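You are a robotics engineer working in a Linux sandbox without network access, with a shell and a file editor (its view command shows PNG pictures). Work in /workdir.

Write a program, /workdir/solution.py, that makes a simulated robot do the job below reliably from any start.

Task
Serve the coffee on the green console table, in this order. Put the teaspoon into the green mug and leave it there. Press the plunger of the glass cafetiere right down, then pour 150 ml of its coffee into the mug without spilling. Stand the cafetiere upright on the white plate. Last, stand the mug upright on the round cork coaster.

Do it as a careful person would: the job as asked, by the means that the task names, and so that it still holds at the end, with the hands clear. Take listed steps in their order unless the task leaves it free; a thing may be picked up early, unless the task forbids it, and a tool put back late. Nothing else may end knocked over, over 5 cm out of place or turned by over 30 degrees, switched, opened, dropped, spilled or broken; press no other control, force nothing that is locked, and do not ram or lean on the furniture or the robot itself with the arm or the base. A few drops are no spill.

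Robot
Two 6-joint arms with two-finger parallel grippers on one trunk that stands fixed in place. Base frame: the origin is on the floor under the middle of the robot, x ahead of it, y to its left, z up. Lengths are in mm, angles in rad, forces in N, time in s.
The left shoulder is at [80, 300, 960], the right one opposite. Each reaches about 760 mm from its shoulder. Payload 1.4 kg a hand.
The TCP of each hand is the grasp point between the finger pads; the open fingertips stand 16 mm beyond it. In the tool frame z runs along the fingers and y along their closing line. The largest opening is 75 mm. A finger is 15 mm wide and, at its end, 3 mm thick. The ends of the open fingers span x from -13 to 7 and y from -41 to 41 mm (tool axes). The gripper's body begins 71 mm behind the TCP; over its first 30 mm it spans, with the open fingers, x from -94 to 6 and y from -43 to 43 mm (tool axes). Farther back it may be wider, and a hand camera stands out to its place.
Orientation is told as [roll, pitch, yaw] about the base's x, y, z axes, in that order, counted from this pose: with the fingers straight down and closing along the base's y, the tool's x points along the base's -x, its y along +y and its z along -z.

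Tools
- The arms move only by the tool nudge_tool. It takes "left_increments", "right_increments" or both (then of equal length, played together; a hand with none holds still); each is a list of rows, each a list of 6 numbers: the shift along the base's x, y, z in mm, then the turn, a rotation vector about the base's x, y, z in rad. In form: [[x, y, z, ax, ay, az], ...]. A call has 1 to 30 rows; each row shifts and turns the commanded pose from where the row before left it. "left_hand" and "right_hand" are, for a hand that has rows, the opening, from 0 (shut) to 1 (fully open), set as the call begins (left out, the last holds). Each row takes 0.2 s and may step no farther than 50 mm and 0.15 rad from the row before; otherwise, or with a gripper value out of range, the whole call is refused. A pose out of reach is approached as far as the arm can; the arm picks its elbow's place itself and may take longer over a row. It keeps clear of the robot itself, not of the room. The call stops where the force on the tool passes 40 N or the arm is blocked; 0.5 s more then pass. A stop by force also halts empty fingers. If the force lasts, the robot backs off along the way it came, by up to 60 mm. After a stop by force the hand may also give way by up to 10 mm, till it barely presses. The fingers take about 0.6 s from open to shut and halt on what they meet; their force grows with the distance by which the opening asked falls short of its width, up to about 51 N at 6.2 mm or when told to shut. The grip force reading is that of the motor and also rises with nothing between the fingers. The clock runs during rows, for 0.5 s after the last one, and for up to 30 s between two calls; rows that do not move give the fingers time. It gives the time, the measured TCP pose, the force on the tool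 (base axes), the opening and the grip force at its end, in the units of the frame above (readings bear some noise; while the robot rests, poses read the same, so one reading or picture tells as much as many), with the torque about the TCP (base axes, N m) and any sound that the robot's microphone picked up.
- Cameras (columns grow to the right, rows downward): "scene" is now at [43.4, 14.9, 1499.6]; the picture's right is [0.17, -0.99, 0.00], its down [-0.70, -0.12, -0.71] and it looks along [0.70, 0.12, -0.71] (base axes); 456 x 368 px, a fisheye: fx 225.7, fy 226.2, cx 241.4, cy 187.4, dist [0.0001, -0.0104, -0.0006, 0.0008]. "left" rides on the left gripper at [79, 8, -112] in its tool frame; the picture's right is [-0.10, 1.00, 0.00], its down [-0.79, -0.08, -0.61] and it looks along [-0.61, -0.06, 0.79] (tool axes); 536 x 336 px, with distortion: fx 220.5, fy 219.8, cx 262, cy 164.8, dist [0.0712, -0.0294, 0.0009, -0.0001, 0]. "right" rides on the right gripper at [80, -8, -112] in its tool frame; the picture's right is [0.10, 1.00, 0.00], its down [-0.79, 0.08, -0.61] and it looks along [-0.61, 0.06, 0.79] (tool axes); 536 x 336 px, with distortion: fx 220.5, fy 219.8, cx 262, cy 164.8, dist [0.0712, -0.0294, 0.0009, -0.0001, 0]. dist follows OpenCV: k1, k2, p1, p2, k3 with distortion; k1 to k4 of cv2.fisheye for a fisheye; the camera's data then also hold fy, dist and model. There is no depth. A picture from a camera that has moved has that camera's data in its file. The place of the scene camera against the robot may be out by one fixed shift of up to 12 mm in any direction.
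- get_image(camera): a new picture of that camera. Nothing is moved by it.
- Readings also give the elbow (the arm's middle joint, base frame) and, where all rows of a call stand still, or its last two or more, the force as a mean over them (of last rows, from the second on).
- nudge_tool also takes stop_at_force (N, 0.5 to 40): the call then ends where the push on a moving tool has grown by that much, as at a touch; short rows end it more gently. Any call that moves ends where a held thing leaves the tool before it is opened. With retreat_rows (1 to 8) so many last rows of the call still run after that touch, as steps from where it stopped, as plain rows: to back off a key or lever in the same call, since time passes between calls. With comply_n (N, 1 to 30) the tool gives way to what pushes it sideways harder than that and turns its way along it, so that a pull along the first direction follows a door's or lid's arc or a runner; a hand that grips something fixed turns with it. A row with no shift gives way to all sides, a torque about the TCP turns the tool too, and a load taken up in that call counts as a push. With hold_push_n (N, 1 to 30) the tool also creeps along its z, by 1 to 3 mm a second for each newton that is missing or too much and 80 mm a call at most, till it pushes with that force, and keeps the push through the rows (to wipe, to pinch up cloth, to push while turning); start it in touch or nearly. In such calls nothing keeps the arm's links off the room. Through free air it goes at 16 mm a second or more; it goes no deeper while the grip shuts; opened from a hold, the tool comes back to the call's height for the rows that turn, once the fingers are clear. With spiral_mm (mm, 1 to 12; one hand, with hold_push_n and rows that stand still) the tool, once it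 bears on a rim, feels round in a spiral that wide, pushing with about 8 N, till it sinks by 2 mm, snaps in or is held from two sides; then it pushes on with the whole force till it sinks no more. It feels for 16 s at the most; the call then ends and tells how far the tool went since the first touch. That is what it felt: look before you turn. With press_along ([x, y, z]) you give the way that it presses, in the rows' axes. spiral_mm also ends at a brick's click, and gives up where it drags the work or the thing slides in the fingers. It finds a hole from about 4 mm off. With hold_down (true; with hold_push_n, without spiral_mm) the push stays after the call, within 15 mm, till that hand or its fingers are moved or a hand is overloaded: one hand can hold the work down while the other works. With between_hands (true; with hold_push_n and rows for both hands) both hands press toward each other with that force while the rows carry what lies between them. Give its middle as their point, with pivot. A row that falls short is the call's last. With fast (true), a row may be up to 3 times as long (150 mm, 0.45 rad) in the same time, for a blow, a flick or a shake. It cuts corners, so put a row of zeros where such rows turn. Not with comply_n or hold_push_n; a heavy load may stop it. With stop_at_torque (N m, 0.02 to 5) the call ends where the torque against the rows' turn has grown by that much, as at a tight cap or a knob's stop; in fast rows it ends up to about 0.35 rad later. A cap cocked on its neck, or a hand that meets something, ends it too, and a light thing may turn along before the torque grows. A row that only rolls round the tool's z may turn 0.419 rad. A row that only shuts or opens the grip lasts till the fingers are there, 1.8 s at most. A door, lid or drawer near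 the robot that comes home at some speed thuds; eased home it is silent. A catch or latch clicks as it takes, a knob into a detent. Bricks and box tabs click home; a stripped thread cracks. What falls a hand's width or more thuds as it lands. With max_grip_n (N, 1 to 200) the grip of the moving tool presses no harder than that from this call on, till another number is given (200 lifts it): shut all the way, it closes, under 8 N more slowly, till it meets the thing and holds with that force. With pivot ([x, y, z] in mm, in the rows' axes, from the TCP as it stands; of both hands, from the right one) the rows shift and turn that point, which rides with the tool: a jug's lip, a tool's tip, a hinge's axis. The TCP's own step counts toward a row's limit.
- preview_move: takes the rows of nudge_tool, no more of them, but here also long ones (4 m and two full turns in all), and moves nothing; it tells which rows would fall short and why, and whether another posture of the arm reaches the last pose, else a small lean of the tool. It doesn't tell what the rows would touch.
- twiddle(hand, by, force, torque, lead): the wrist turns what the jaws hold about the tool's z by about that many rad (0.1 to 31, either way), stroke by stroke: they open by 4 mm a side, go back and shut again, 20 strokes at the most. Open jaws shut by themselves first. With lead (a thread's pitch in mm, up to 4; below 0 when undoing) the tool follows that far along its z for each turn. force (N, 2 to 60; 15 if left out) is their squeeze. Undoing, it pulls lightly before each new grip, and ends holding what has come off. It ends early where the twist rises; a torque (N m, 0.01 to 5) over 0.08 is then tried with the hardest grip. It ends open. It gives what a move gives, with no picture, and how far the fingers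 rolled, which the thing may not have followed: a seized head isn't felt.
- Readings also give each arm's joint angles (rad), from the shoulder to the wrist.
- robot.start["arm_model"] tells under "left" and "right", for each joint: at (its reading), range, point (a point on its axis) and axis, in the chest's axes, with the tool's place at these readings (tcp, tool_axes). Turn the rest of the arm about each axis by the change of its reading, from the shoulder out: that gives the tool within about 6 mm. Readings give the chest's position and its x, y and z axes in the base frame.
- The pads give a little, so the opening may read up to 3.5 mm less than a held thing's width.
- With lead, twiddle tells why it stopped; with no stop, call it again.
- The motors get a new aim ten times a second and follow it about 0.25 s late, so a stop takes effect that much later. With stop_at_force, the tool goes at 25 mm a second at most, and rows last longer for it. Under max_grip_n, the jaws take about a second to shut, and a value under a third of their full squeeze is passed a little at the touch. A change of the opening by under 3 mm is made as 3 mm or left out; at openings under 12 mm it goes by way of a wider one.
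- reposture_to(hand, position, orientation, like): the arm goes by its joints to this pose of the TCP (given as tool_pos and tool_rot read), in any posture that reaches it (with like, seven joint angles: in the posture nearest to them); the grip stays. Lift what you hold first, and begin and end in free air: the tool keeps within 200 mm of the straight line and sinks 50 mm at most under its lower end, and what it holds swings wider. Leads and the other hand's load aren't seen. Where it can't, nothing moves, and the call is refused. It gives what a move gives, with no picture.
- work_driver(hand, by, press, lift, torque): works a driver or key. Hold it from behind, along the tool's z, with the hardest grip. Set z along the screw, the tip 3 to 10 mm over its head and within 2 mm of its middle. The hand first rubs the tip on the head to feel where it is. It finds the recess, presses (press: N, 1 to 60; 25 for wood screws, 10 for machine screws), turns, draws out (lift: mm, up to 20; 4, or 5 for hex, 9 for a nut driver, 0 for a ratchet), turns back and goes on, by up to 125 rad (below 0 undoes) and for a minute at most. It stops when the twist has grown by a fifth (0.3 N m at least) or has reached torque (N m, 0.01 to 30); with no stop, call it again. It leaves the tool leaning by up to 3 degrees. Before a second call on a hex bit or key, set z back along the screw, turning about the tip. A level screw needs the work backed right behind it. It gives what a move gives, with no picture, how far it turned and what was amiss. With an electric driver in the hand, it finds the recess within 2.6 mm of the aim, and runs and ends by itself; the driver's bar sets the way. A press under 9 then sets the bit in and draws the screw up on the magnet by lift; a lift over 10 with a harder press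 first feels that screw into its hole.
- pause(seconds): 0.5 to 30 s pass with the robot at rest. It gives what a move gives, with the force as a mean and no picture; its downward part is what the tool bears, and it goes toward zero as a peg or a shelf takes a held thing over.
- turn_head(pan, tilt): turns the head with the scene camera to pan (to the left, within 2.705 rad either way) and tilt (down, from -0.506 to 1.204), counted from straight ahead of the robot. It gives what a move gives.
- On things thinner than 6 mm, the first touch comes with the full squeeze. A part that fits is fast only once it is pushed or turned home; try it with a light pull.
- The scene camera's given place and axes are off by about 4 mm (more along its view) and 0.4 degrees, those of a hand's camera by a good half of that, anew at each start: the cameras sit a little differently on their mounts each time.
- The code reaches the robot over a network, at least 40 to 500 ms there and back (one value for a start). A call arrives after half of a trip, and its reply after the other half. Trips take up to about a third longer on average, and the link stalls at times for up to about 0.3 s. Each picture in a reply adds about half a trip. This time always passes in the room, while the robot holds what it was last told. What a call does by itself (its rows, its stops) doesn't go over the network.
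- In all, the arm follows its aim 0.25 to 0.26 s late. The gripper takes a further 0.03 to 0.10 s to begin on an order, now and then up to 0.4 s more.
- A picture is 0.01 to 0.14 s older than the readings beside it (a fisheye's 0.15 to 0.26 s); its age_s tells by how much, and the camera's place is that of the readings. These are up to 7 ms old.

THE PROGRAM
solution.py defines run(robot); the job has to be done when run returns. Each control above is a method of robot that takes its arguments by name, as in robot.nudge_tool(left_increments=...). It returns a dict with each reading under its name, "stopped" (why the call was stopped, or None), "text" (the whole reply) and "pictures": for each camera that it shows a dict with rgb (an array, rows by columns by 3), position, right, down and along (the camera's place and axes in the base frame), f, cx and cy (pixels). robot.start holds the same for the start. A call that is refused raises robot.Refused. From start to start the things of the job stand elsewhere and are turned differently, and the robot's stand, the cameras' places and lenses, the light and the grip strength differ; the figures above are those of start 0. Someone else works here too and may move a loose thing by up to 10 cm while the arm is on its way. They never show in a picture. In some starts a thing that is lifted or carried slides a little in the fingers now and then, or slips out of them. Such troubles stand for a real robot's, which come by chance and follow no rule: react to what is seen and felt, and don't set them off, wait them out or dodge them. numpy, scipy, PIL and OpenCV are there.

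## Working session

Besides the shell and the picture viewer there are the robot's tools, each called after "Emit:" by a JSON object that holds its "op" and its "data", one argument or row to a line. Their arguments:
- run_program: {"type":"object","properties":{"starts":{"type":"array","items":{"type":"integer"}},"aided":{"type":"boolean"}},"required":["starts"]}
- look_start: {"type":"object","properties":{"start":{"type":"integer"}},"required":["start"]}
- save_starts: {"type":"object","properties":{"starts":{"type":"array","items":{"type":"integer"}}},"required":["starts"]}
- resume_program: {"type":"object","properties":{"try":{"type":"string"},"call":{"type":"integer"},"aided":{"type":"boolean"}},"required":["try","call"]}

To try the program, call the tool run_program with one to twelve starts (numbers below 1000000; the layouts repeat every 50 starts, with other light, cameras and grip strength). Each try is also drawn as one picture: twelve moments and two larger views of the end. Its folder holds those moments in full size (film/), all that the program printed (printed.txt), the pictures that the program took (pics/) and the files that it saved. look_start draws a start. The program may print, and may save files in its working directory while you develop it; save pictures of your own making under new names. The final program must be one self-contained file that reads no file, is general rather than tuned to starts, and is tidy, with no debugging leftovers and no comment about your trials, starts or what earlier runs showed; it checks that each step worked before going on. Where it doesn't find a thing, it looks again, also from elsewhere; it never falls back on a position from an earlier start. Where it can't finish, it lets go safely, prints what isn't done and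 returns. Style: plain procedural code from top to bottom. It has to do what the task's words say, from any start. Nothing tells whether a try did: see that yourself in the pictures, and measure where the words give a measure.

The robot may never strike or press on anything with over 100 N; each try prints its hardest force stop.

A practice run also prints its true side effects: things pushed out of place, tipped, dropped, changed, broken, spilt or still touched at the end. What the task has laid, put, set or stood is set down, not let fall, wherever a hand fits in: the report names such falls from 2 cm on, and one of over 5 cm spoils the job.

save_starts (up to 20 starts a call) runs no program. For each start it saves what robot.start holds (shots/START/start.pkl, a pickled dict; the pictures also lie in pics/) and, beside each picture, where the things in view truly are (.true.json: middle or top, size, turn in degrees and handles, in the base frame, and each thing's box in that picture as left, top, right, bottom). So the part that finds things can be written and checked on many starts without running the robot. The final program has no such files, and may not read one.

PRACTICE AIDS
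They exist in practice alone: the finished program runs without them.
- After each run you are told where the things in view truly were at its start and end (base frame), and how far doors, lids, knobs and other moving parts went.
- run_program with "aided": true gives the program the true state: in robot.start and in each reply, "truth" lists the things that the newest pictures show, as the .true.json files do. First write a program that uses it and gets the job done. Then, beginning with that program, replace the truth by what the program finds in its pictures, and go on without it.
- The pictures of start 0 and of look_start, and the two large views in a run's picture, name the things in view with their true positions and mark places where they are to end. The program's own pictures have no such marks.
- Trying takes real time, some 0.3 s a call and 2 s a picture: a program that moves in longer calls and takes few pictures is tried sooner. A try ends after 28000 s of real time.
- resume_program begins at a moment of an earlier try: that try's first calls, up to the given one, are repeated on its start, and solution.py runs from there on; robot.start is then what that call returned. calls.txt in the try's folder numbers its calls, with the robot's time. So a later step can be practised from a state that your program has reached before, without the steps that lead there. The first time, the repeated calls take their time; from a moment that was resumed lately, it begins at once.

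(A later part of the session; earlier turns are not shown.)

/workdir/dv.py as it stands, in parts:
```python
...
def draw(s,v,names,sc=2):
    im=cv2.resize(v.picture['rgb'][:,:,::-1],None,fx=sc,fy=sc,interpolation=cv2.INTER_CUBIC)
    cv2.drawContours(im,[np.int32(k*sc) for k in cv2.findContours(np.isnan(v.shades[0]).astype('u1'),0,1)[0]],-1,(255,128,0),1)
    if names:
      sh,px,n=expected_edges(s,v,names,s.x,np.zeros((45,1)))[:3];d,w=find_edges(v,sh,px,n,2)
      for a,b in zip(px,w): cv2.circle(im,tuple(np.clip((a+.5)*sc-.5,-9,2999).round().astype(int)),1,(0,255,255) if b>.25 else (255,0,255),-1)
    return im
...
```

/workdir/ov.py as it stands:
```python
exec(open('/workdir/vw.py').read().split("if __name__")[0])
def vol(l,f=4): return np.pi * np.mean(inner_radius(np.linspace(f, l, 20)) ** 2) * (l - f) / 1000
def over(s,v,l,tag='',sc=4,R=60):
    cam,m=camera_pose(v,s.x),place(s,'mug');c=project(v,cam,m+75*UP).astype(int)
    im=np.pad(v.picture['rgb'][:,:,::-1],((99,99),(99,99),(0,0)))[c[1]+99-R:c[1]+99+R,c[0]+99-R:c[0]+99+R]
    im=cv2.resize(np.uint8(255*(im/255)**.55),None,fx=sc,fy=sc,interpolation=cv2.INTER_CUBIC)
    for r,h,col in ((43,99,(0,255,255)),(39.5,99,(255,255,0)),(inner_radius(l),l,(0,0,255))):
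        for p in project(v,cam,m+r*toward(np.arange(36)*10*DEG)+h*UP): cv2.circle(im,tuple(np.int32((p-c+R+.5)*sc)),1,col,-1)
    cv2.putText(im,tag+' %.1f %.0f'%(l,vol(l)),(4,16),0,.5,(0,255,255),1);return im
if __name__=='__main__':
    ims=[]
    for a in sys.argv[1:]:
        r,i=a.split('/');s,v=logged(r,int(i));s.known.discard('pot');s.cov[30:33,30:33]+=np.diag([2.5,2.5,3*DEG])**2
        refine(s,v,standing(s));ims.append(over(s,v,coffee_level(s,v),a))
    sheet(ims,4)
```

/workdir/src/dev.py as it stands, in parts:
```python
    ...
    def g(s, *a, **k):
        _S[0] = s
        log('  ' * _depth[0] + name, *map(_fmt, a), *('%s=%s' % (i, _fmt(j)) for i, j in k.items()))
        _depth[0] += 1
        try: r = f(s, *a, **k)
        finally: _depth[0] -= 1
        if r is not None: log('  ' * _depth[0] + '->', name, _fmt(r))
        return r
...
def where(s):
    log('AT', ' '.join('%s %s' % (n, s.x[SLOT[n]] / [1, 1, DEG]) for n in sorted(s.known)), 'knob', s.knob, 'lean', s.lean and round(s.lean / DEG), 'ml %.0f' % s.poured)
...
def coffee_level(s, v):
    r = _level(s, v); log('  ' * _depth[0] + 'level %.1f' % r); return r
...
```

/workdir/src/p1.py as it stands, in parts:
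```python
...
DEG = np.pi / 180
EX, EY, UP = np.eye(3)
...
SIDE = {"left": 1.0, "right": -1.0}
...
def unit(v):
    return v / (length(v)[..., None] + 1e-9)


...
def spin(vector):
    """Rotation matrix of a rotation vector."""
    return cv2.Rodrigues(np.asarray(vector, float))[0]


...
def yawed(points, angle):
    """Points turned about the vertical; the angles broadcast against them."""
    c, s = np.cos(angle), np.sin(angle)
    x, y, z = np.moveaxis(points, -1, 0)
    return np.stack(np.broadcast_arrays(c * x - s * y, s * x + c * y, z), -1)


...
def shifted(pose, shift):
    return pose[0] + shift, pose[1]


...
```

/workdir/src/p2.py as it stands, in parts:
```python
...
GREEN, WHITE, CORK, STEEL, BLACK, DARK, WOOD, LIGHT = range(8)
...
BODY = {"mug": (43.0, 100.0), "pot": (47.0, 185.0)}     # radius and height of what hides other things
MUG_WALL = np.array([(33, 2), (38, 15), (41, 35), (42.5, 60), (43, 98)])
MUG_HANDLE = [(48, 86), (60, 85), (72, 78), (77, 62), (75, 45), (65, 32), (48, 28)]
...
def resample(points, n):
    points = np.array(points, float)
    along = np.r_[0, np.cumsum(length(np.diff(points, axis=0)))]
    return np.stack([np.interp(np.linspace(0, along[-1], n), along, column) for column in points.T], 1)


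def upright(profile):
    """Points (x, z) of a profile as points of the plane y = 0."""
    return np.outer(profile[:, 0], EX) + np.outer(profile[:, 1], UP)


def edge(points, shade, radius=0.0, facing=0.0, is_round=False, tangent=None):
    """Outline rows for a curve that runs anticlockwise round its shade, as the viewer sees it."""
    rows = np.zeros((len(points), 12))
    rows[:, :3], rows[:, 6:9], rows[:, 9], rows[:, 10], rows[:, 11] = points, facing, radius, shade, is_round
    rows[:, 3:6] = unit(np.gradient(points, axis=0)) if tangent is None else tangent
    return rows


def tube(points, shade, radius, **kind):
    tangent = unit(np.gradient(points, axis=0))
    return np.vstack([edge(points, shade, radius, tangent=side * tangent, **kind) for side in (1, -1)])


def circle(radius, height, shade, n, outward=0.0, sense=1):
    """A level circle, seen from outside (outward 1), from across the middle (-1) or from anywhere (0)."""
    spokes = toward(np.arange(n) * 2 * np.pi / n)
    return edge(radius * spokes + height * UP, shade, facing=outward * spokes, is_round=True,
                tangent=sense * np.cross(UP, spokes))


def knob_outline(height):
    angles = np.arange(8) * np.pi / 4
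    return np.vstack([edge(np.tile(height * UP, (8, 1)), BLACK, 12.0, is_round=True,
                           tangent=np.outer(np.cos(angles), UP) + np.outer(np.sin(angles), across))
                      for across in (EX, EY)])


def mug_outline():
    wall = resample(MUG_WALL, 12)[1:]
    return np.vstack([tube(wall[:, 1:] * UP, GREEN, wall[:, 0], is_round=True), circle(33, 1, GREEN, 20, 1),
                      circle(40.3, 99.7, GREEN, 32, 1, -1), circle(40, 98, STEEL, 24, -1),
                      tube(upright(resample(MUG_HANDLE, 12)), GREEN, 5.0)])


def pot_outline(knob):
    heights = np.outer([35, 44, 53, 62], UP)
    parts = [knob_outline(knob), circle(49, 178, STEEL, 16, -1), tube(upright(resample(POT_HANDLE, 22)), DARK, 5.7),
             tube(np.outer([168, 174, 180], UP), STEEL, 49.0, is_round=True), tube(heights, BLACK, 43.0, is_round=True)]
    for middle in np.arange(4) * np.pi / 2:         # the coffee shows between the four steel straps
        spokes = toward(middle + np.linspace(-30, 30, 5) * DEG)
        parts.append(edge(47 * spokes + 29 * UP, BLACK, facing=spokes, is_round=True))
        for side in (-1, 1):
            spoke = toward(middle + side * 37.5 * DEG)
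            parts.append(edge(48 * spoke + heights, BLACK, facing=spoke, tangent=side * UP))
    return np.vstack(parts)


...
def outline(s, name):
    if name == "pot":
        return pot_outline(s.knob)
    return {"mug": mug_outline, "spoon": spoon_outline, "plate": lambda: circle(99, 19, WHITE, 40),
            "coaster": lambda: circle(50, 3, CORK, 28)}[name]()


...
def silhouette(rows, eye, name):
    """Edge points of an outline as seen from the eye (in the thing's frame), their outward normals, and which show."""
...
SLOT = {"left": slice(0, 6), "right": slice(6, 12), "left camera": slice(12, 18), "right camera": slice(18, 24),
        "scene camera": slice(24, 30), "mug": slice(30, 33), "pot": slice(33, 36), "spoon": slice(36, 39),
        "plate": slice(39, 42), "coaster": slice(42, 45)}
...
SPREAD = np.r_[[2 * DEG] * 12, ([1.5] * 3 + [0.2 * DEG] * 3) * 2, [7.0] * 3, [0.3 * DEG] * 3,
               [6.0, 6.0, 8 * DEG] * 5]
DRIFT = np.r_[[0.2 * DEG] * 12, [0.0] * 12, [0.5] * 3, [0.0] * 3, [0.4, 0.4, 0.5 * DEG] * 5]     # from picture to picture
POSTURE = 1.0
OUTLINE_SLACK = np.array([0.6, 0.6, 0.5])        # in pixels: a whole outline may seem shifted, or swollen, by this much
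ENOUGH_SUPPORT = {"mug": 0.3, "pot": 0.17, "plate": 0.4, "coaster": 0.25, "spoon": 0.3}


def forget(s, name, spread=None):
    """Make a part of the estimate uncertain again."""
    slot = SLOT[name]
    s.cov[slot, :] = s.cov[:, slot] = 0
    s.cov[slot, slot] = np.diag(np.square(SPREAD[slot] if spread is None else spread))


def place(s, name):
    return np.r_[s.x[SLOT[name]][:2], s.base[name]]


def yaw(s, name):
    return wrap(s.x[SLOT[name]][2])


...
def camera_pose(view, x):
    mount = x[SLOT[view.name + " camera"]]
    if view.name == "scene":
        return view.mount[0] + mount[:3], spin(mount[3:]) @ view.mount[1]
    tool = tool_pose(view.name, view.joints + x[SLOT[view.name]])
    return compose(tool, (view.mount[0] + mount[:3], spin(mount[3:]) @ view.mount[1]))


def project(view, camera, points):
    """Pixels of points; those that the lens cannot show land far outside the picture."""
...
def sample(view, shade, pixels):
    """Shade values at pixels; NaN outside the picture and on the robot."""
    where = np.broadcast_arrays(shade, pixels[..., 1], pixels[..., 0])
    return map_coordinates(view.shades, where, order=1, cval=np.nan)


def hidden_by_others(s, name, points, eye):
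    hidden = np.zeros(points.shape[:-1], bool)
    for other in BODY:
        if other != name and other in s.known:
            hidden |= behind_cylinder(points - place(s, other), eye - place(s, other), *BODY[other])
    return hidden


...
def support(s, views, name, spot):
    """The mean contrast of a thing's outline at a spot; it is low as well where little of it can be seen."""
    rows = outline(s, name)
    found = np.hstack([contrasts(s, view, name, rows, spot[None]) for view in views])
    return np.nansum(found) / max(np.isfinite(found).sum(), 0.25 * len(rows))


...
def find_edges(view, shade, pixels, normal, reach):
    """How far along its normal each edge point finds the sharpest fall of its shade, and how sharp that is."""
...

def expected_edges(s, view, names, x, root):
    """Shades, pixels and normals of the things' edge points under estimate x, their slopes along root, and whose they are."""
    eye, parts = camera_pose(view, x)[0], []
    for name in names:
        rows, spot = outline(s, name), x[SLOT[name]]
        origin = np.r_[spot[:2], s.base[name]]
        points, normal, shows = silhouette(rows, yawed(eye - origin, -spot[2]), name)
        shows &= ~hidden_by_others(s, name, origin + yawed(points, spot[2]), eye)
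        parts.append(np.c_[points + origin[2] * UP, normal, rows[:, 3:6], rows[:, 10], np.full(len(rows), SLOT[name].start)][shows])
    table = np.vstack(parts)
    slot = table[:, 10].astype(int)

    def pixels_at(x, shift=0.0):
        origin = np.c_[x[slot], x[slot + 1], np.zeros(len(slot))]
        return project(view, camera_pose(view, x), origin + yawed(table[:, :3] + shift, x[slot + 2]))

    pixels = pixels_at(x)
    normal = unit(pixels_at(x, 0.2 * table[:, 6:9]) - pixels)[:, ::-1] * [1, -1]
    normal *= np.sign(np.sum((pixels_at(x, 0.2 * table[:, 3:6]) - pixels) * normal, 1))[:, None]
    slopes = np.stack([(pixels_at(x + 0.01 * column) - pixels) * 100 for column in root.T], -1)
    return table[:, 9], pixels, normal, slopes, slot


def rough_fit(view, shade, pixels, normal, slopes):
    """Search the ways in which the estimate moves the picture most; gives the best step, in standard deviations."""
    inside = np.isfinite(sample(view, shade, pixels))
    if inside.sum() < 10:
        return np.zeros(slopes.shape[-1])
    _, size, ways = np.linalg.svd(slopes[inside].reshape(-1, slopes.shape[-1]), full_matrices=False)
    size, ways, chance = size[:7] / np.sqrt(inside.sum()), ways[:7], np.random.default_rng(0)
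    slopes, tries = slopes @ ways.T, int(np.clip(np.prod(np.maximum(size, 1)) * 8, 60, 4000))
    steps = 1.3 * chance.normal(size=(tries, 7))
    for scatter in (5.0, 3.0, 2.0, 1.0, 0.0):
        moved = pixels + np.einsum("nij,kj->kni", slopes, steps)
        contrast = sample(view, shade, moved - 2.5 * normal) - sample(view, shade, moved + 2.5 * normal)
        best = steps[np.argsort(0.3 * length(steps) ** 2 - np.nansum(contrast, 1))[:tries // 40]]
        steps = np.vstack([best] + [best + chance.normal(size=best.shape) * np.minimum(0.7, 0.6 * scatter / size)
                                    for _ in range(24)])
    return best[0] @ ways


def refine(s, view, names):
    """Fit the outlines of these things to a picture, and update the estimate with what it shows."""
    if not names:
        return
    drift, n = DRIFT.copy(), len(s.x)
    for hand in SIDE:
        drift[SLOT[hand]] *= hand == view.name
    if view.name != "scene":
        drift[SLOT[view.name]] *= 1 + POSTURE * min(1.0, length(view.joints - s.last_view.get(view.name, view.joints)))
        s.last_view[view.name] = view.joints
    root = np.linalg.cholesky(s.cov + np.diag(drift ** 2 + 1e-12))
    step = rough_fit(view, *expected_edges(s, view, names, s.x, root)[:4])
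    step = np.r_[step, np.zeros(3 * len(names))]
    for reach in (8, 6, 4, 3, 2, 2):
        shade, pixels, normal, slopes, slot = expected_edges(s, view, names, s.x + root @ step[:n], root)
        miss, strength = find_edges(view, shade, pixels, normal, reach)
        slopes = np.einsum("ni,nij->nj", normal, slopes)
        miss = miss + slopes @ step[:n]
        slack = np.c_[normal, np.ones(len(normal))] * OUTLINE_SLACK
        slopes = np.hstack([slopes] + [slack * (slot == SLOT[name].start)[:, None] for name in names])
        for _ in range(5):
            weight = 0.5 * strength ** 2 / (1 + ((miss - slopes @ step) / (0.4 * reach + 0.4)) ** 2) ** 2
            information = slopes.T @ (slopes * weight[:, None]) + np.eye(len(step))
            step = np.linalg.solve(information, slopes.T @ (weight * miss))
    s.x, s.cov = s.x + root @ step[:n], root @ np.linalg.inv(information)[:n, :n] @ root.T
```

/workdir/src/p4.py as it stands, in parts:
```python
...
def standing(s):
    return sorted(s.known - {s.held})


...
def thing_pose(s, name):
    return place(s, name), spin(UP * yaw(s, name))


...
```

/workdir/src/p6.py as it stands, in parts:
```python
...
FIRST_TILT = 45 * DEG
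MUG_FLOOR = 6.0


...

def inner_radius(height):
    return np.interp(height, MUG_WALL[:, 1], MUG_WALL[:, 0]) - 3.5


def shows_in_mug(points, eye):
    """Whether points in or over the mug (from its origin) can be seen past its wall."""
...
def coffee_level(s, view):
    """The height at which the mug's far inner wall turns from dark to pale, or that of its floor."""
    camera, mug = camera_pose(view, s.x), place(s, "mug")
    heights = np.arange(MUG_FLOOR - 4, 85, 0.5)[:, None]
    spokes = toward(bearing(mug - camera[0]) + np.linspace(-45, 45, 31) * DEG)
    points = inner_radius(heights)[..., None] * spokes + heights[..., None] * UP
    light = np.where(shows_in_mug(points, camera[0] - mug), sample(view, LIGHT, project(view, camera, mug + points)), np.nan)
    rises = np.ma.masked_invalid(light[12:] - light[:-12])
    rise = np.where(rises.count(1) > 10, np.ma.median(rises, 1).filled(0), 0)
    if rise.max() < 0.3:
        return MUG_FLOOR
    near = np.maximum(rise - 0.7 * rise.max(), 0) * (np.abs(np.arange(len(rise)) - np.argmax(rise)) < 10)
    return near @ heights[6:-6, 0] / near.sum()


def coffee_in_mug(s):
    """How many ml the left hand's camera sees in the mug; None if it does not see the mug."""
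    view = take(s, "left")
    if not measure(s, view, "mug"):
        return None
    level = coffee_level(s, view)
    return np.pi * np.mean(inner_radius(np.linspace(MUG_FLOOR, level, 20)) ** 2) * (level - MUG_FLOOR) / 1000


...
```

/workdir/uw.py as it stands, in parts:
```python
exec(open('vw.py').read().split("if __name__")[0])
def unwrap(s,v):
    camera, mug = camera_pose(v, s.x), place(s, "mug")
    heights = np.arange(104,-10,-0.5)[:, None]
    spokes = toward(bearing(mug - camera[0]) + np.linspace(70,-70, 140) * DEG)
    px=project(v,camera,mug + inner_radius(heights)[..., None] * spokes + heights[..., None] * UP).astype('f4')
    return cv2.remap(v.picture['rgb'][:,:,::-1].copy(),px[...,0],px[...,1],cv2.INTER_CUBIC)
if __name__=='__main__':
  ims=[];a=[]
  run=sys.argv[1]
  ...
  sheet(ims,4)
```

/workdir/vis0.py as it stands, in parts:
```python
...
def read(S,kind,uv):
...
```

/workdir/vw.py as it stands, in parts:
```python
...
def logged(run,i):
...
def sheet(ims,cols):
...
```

View /workdir/v/a.png

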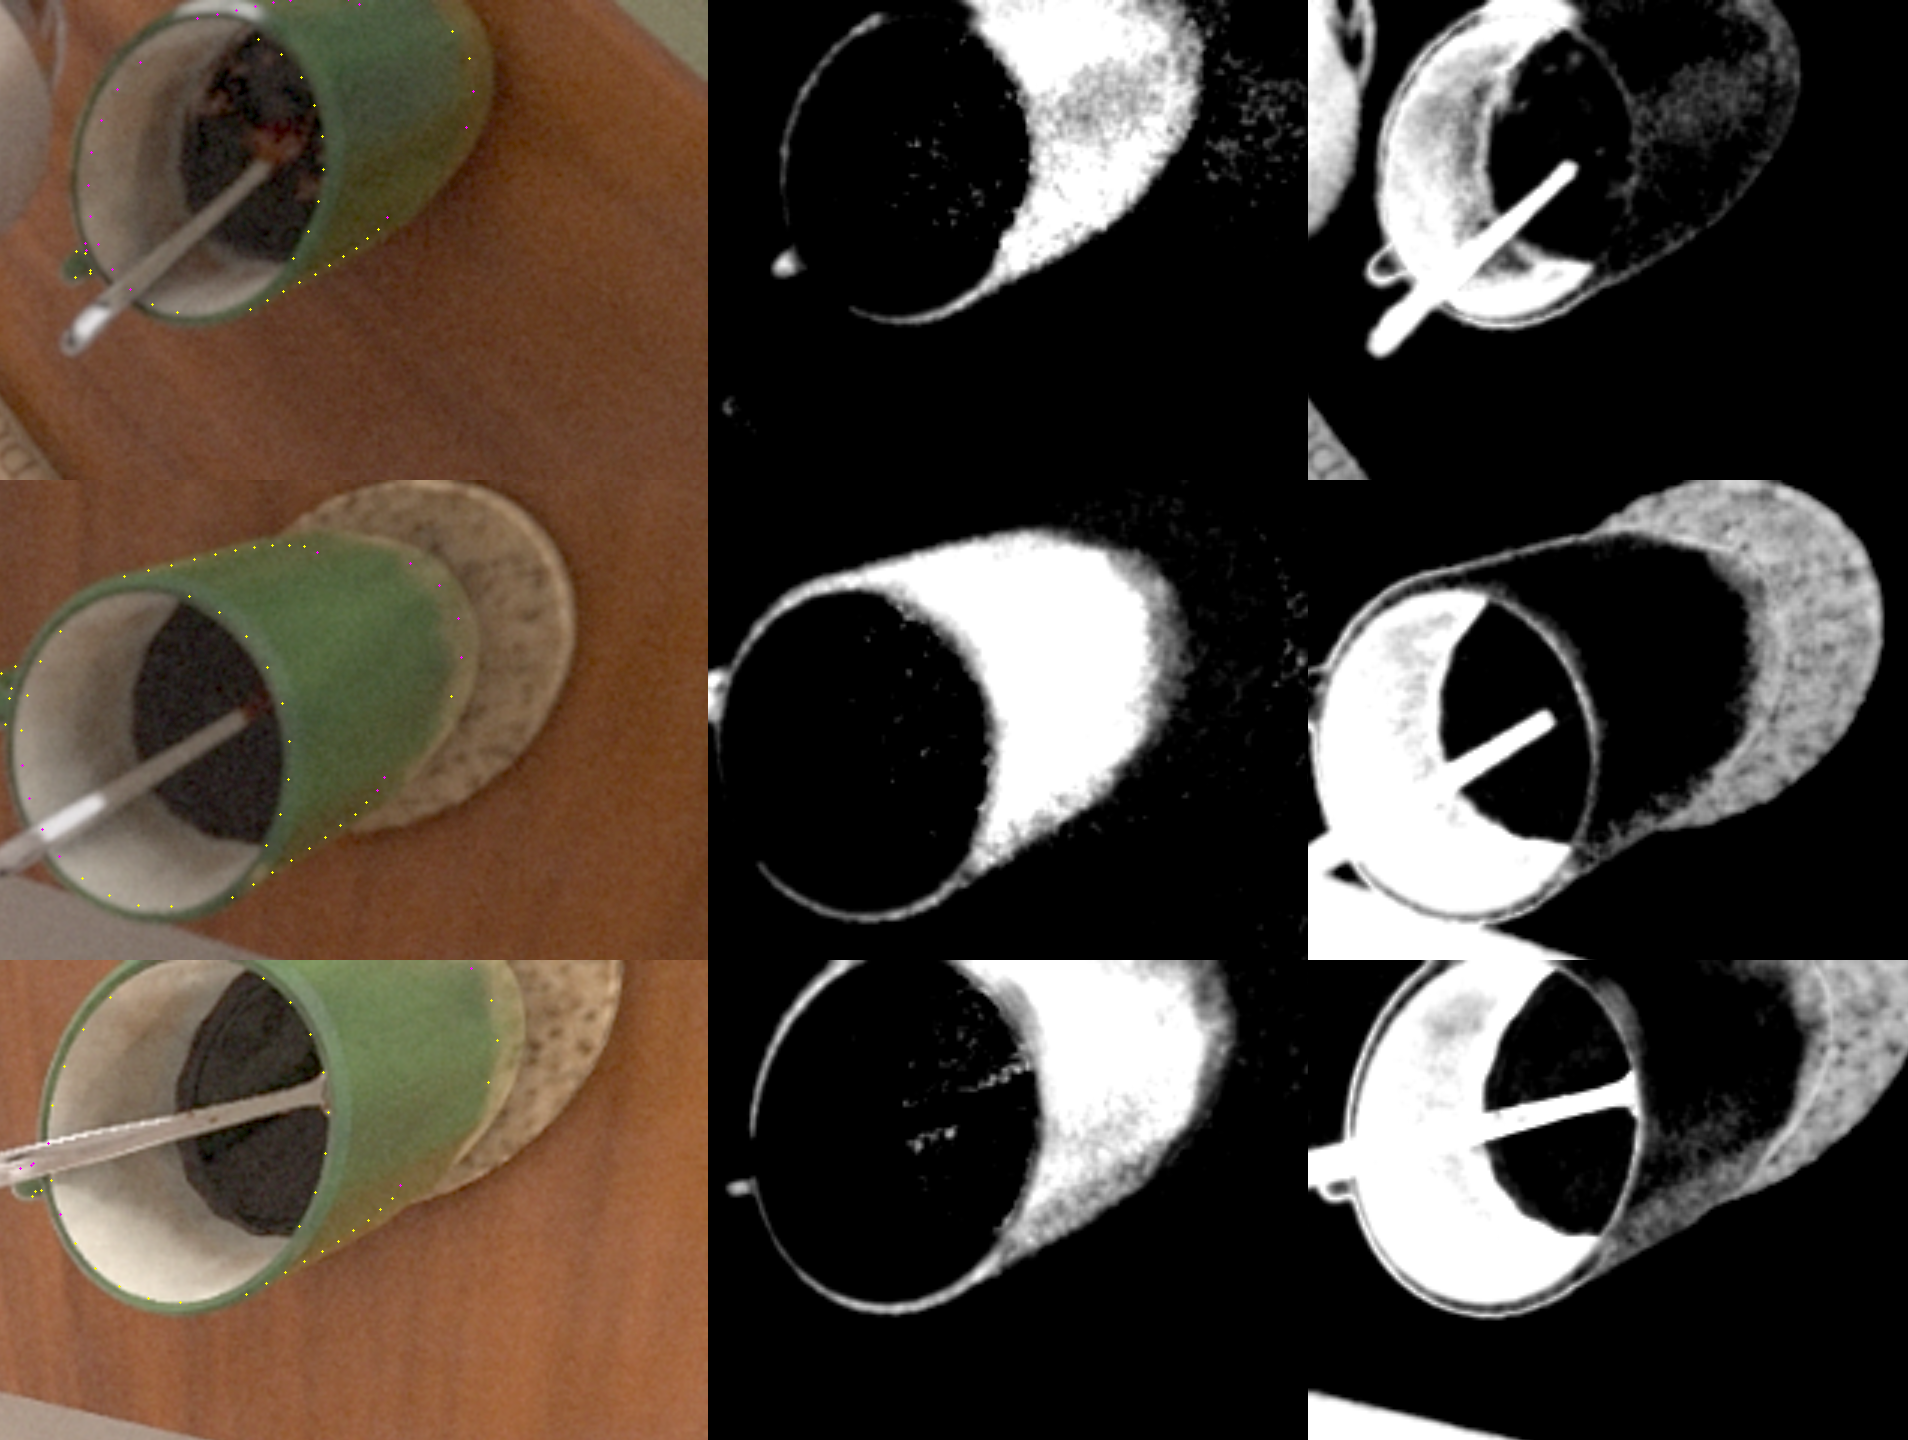

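```bash
cd /workdir; export OMP_NUM_THREADS=1 OPENBLAS_NUM_THREADS=1; python - <<'E'
__name__='x'
exec(open('ov.py').read())
full=mug_outline
rimonly=lambda:np.vstack([circle(40.3, 99.7, GREEN, 64, 1, -1), circle(40, 98, LIGHT, 64, -1)])
ims=[];OUTLINE_SLACK=OUTLINE_SLACK*.2
for r,i in (('024_start2',87),('024_start2',26),('025_start2',0),('025_start2',2),('025_start2',4),('023_start5',52),('026_start5',0),('024_start40',8)):
    s,v=logged(r,i);s.known.discard('pot');mug_outline=rimonly
    for k in range(2):
        s.cov[30:33,30:33]+=np.diag([3,3,3*DEG])**2;s.cov[:6,:6]+=np.eye(6)*(.5*DEG)**2;refine(s,v,['mug'])
    mug_outline=full
    ims.append(over(s,v,coffee_level(s,v),r+str(i)))
    rows=full();cam=camera_pose(v,s.x);m=place(s,'mug')
    pts,nor,sh=silhouette(rows,yawed(cam[0]-m,-yaw(s,'mug')),'mug');pts,nor=m+yawed(pts,yaw(s,'mug')),yawed(nor,yaw(s,'mug'))
    off=np.arange(-8,10,.25);g=sample(v,GREEN,project(v,cam,pts[:,None]+off[:,None]*nor[:,None]))
    fall=np.nan_to_num(g[:,:-12]-g[:,12:]);e=off[6:-6][fall.argmax(1)];e=np.where(sh&(fall.max(1)>.25),e,np.nan)
    print(r,i,'wall',np.nanmean(e[:22].reshape(2,11),0).round(1),'base %.1f'%np.nanmedian(e[22:42]))
sheet(ims,4)
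E
```

```text
024_start2 87 wall [ 5.8  3.8  3.5  1.8  1.   1.  -2.8  0.2  0.5  0.8  1.2] base 5.5
024_start2 26 wall [ 5.2  2.8  1.2  0.2  0.2  0.2 -0.8 -0.5 -0.8 -0.2  0. ] base 4.0
025_start2 0 wall [ 4.   2.8  1.   1.   1.  -0.5 -0.2 -0.5  nan -0.8 -0.2] base -0.8
025_start2 2 wall [ 4.8  1.2  3.2 -0.5 -1.8 -0.2  0.5  0.2  0.   0.5  0.5] base -0.6
025_start2 4 wall [6.2 3.9 3.  1.9 1.  0.5 0.6 0.1 0.1 0.2 0.6] base -0.5
023_start5 52 wall [ 4.2  2.2  1.8  1.   1.   0.5 -0.5 -0.5 -2.2 -0.5 -0.2] base 3.5
026_start5 0 wall [ 4.8  2.8  1.8  1.2  0.5  0.  -0.8 -0.8 -0.5 -0.5  0. ] base -0.6
024_start40 8 wall [ 5.5  3.   1.5  0.5  0.2 -0.2 -0.5 -1.  -1.   0.   0.2] base 2.4<stdin>:16: RuntimeWarning: Mean of empty slice
```

View /workdir/v/a.png

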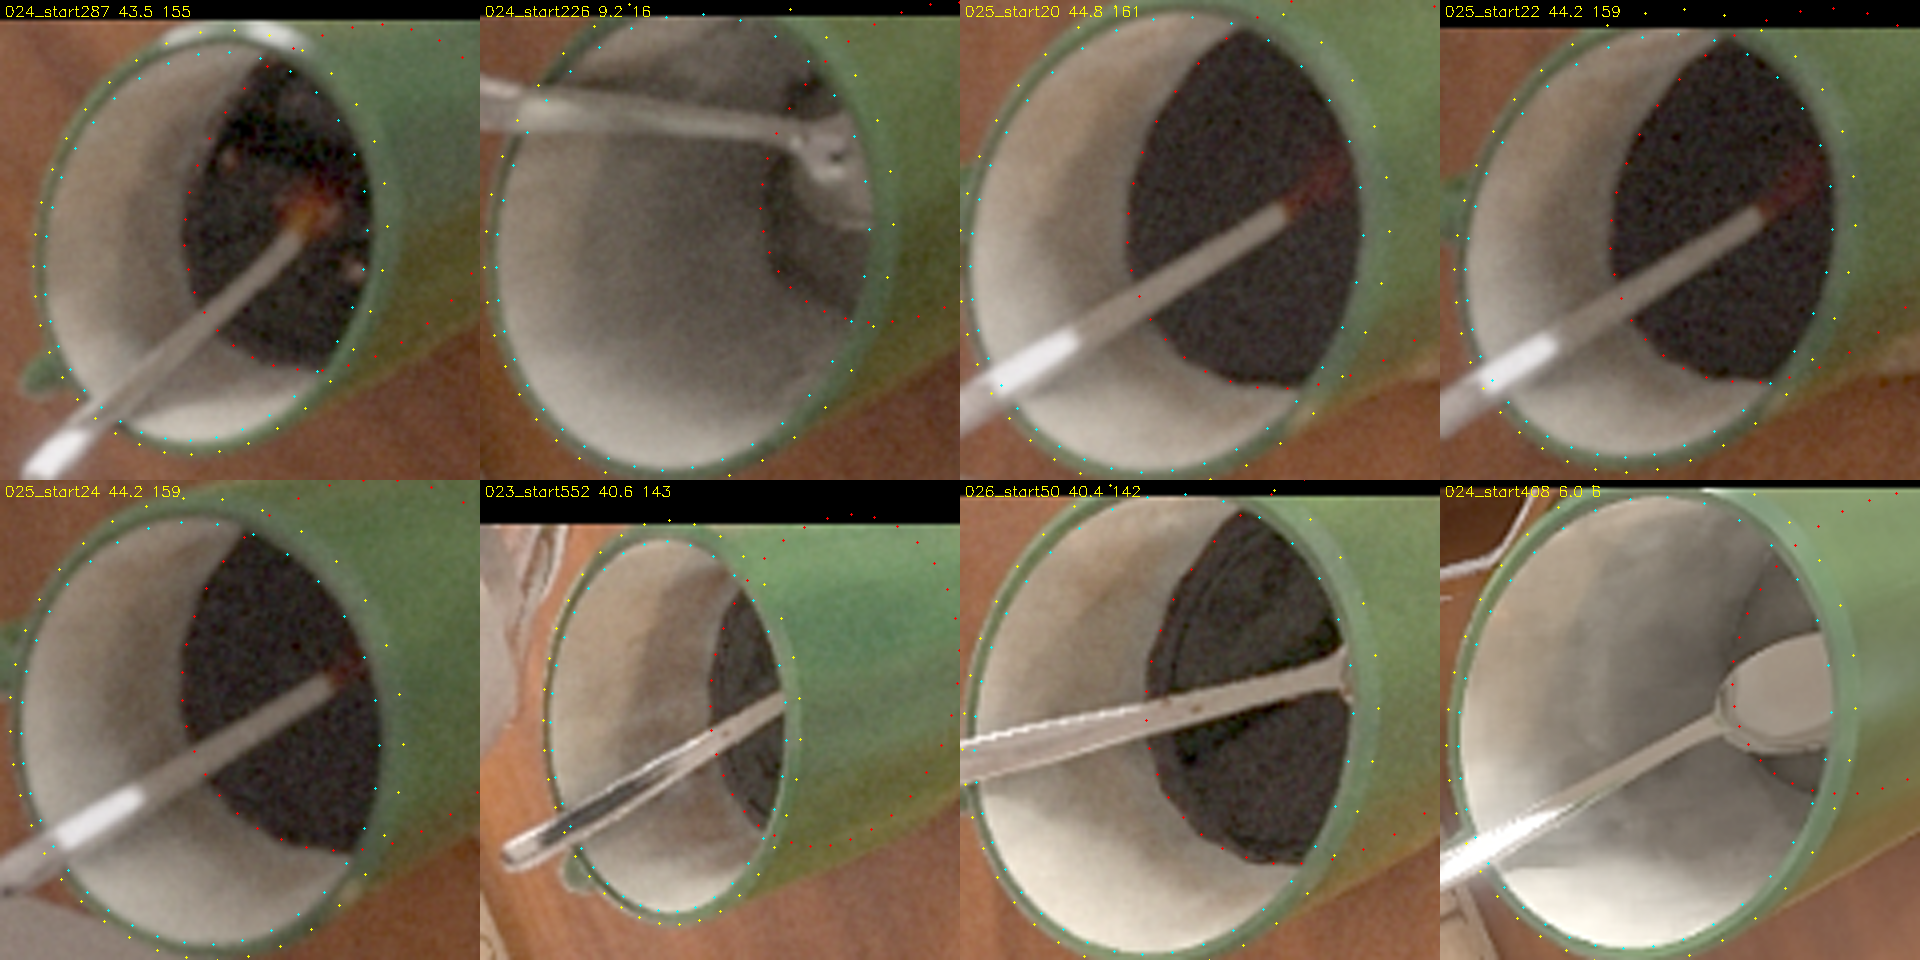

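```bash
cd /workdir; export OMP_NUM_THREADS=1 OPENBLAS_NUM_THREADS=1; python - <<'E'
p='src/p2.py';t=open(p).read()
t=t.replace("MUG_WALL = np.array([(33, 2), (38, 15), (41, 35), (42.5, 60), (43, 98)])","MUG_WALL = np.array([(40.5, 9), (42, 30), (42.3, 60), (43, 98)])")
old=t[t.index('def mug_outline():'):t.index('def pot_outline')]
new='''def mug_outline():
    wall = resample(MUG_WALL, 10)
    return np.vstack([tube(wall[:, 1:] * UP, GREEN, wall[:, 0], is_round=True), circle(36.5, 1, GREEN, 16, 1),
                      circle(40.3, 99.7, GREEN, 36, 1, -1), circle(40, 98, LIGHT, 36, -1),
                      tube(upright(resample(MUG_HANDLE, 12)), GREEN, 5.0)])


'''
open(p,'w').write(t.replace(old,new))
p='src/p6.py';t=open(p).read()
t=t.replace("MUG_FLOOR = 6.0\n","MUG_FLOOR, MUG_BORE = 8.0, 38.8\n")
t=t.replace('''def inner_radius(height):
    return np.interp(height, MUG_WALL[:, 1], MUG_WALL[:, 0]) - 3.5


''','')
t=t.replace("points = inner_radius(heights)[..., None] * spokes + heights[..., None] * UP","points = MUG_BORE * spokes + heights[..., None] * UP")
t=t.replace("    return np.pi * np.mean(inner_radius(np.linspace(MUG_FLOOR, level, 20)) ** 2) * (level - MUG_FLOOR) / 1000","    return np.pi * MUG_BORE ** 2 * (level - MUG_FLOOR) / 1000")
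open(p,'w').write(t)
for f in('ov.py','uw.py'):
    t=open(f).read();t=t.replace('.split("if __name__")[0])\n','.split("if __name__")[0])\ninner_radius=lambda h:MUG_BORE+0*h\n',1).replace("def vol(l,f=4): return np.pi * np.mean(inner_radius(np.linspace(f, l, 20)) ** 2) * (l - f) / 1000","def vol(l): return np.pi*MUG_BORE**2*(l-MUG_FLOOR)/1000");open(f,'w').write(t)
E
python - <<'E'
__name__='x'
exec(open('ov.py').read())
for run,idx in (('024_start2',[26,70,71,78,79,80,81,82,83,84,85,87]),('025_start2',range(6)),('027_start2',[3,4]),('023_start5',[8,40,51,52,54]),('026_start5',range(6)),('028_start5',[3,4]),('024_start40',[8])):
    o=[]
    for i in idx:
        s,v=logged(run,i)
        s.known.discard('pot');s.cov[30:33,30:33]+=np.diag([2.5,2.5,3*DEG])**2;s.cov[:6,:6]+=np.eye(6)*(.3*DEG)**2
        refine(s,v,standing(s));l=coffee_level(s,v);o.append('%.0f/%.2f'%(vol(l),support(s,[v],'mug',s.x[30:33])))
    print(run,' '.join(o))
E
```

```text
024_start2 0/0.78 0/0.56 0/0.56 0/0.51 0/0.48 18/0.53 78/0.44 133/0.48 146/0.49 172/0.49 188/0.51 175/0.54
025_start2 167/0.64 168/0.66 168/0.61 167/0.62 173/0.76 171/0.75
027_start2 167/0.68 168/0.68
023_start5 0/0.65 0/0.71 125/0.58 157/0.65 156/0.63
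026_start5 145/0.59 146/0.61 145/0.60 144/0.63 149/0.68 149/0.68
028_start5 144/0.61 143/0.63
024_start40 0/0.59
```

```bash
cd /workdir; cp -r src src_024; python - <<'E'
p='src/p2.py';t=open(p).read()
t=t.replace('''def mug_outline():
    wall = resample(MUG_WALL, 10)
    return np.vstack([tube(wall[:, 1:] * UP, GREEN, wall[:, 0], is_round=True), circle(36.5, 1, GREEN, 16, 1),
                      circle(40.3, 99.7, GREEN, 36, 1, -1), circle(40, 98, LIGHT, 36, -1),
                      tube(upright(resample(MUG_HANDLE, 12)), GREEN, 5.0)])
''','''def rim_outline(n):
    return np.vstack([circle(40.3, 99.7, GREEN, n, 1, -1), circle(40, 98, LIGHT, n, -1)])


def mug_outline():
    wall = resample(MUG_WALL, 10)
    return np.vstack([tube(wall[:, 1:] * UP, GREEN, wall[:, 0], is_round=True), circle(36.5, 1, GREEN, 16, 1),
                      rim_outline(32), tube(upright(resample(MUG_HANDLE, 12)), GREEN, 5.0)])
''')
t=t.replace('''def knob_outline(height):
    angles = np.arange(8) * np.pi / 4
    return np.vstack([edge(np.tile(height * UP, (8, 1)), BLACK, 12.0, is_round=True,
                           tangent=np.outer(np.cos(angles), UP) + np.outer(np.sin(angles), across))
                      for across in (EX, EY)])
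''','''def knob_outline(height, n=8):
    angles = np.arange(n) * 2 * np.pi / n
    return np.vstack([edge(np.tile(height * UP, (n, 1)), BLACK, 12.0, is_round=True,
                           tangent=np.outer(np.cos(angles), UP) + np.outer(np.sin(angles), across))
                      for across in (EX, EY)])
''')
old=t[t.index('def expected_edges('):t.index('def rough_fit(')]
new='''def expected_edges(s, view, outlines, layout, step):
    """Shades, pixels and normals of the outlines' edge points, the pixels' slopes along step, and whose they are.

    layout(step) gives the pose of the camera and the poses of the things; step counts in standard deviations.
    """
    (eye, _), poses = layout(step)
    tables = []
    for (name, rows), (origin, axes) in zip(outlines.items(), poses):
        points, normal, shows = silhouette(rows, (eye - origin) @ axes, name)
        shows &= ~hidden_by_others(s, name, origin + points @ axes.T, eye)
        tables.append(np.c_[points, points + 0.2 * normal, points + 0.2 * rows[:, 3:6], rows[:, 10]][shows])

    def pixels_at(step, first=0):
        camera, poses = layout(step)
        return project(view, camera, np.vstack([origin + table[:, first:first + 3] @ axes.T
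                                                for table, (origin, axes) in zip(tables, poses)]))

    pixels = pixels_at(step)
    normal = unit(pixels_at(step, 6) - pixels)[:, ::-1] * [1, -1]
    normal *= np.sign(np.sum((pixels_at(step, 3) - pixels) * normal, 1))[:, None]
    slopes = np.stack([(pixels_at(step + 0.01 * way) - pixels) * 100 for way in np.eye(len(step))], -1)
    owner = np.repeat(np.arange(len(tables)), [len(table) for table in tables])
    return np.vstack(tables)[:, 9], pixels, normal, slopes, owner


'''
t=t.replace(old,new)
old=t[t.index('def refine(s, view, names):'):]
new='''def fit(s, view, outlines, layout, n):
    """The step of n numbers that lays the outlines on a picture, its covariance, and the mean strength of the edges."""
    step = rough_fit(view, *expected_edges(s, view, outlines, layout, np.zeros(n))[:4])
    step = np.r_[step, np.zeros(3 * len(outlines))]
    for reach in (6, 4, 3, 2, 2):
        shade, pixels, normal, slopes, owner = expected_edges(s, view, outlines, layout, step[:n])
        miss, strength = find_edges(view, shade, pixels, normal, reach)
        slopes = np.einsum("ni,nij->nj", normal, slopes)
        miss = miss + slopes @ step[:n]
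        slack = np.c_[normal, np.ones(len(normal))] * OUTLINE_SLACK
        slopes = np.hstack([slopes] + [slack * (owner == i)[:, None] for i in range(len(outlines))])
        for _ in range(5):
            weight = 0.5 * strength ** 2 / (1 + ((miss - slopes @ step) / (0.4 * reach + 0.4)) ** 2) ** 2
            information = slopes.T @ (slopes * weight[:, None]) + np.eye(len(step))
            step = np.linalg.solve(information, slopes.T @ (weight * miss))
    return step[:n], np.linalg.inv(information)[:n, :n], strength.sum() / max(len(strength), 1)


def refine(s, view, names):
    """Update the estimate with what a picture shows of these things."""
    if not names:
        return
    drift = DRIFT.copy()
    for hand in SIDE:
        drift[SLOT[hand]] *= hand == view.name
    root = np.linalg.cholesky(s.cov + np.diag(drift ** 2 + 1e-12))

    def layout(step):
        x = s.x + root @ step
        return camera_pose(view, x), [(np.r_[x[SLOT[name]][:2], s.base[name]], spin(UP * x[SLOT[name]][2])) for name in names]

    step, cov, _ = fit(s, view, {name: outline(s, name) for name in names}, layout, len(s.x))
    s.x, s.cov = s.x + root @ step, root @ cov @ root.T


def find_part(s, view, name, rows, pose, spread):
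    """The shift (of about this spread) that lays a part of a thing in this pose on a picture, and its edges' strength."""
    camera = camera_pose(view, s.x)
    step, _, strength = fit(s, view, {name: rows}, lambda step: (camera, [shifted(pose, spread * step)]), 3)
    return spread * step, strength
'''
t=t.replace(old,new)
t=t.replace("POSTURE = 1.0\nOUTLINE_SLACK = np.array([0.6, 0.6, 0.5])        # in pixels: a whole outline may seem shifted, or swollen, by this much\n","OUTLINE_SLACK = np.array([0.9, 0.9, 0.7])       # in pixels: how far a whole outline may seem shifted or swollen\n")
t=t.replace('''def place(s, name):''','''def doubt(s, name, spread):
    """Add to the uncertainty of a part of the estimate."""
    s.cov = s.cov.copy()
    s.cov[SLOT[name], SLOT[name]] += np.diag(np.square(spread))


def place(s, name):''')
t=t.replace('''def forget(s, name, spread=None):
    """Make a part of the estimate uncertain again."""
    slot = SLOT[name]
    s.cov[slot, :] = s.cov[:, slot] = 0
    s.cov[slot, slot] = np.diag(np.square(SPREAD[slot] if spread is None else spread))
''','''def forget(s, name):
    """Make a part of the estimate as uncertain as it was at first."""
    s.cov[SLOT[name], :] = s.cov[:, SLOT[name]] = 0
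    doubt(s, name, SPREAD[SLOT[name]])
''')
open(p,'w').write(t)
t=open('dv.py').read()
t=t.replace("sh,px,n=expected_edges(s,v,names,s.x,np.zeros((45,1)))[:3]","sh,px,n=expected_edges(s,v,{k:outline(s,k) for k in names},lambda st:(camera_pose(v,s.x),[thing_pose(s,k) for k in names]),np.zeros(1))[:3]")
open('dv.py','w').write(t)
E
export OMP_NUM_THREADS=1 OPENBLAS_NUM_THREADS=1; python - <<'E'
__name__='x'
exec(open('ov.py').read())
for run,idx in (('024_start2',[26,70,71,78,79,80,81,82,83,84,85,87]),('025_start2',range(6)),('027_start2',[3,4]),('023_start5',[8,40,51,52,54]),('026_start5',range(6)),('028_start5',[3,4]),('024_start40',[8])):
    o=[]
    for i in idx:
        s,v=logged(run,i)
        s.known.discard('pot');t0=time.time();refine(s,v,standing(s));t1=time.time()
        d,st=find_part(s,v,'mug',rim_outline(64),thing_pose(s,'mug'),4.0);t2=time.time()
        s.x[30:32]+=d[:2];s.base['mug']+=d[2]
        l=coffee_level(s,v);o.append('%.0f/%.2f'%(vol(l),st))
    print(run,' '.join(o),d,'%.2f %.2f'%(t1-t0,t2-t1))
E
```

```text
Traceback (most recent call last):
  File "<stdin>", line 8, in <module>
  File "<string>", line 373, in find_part
  File "<string>", line 337, in fit
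  File "<string>", line 327, in rough_fit
ValueError: operands could not be broadcast together with remapped shapes [original->remapped]: (46,2,3)->(46,2,3) (270,7)->(270,newaxis,newaxis,7) 
```

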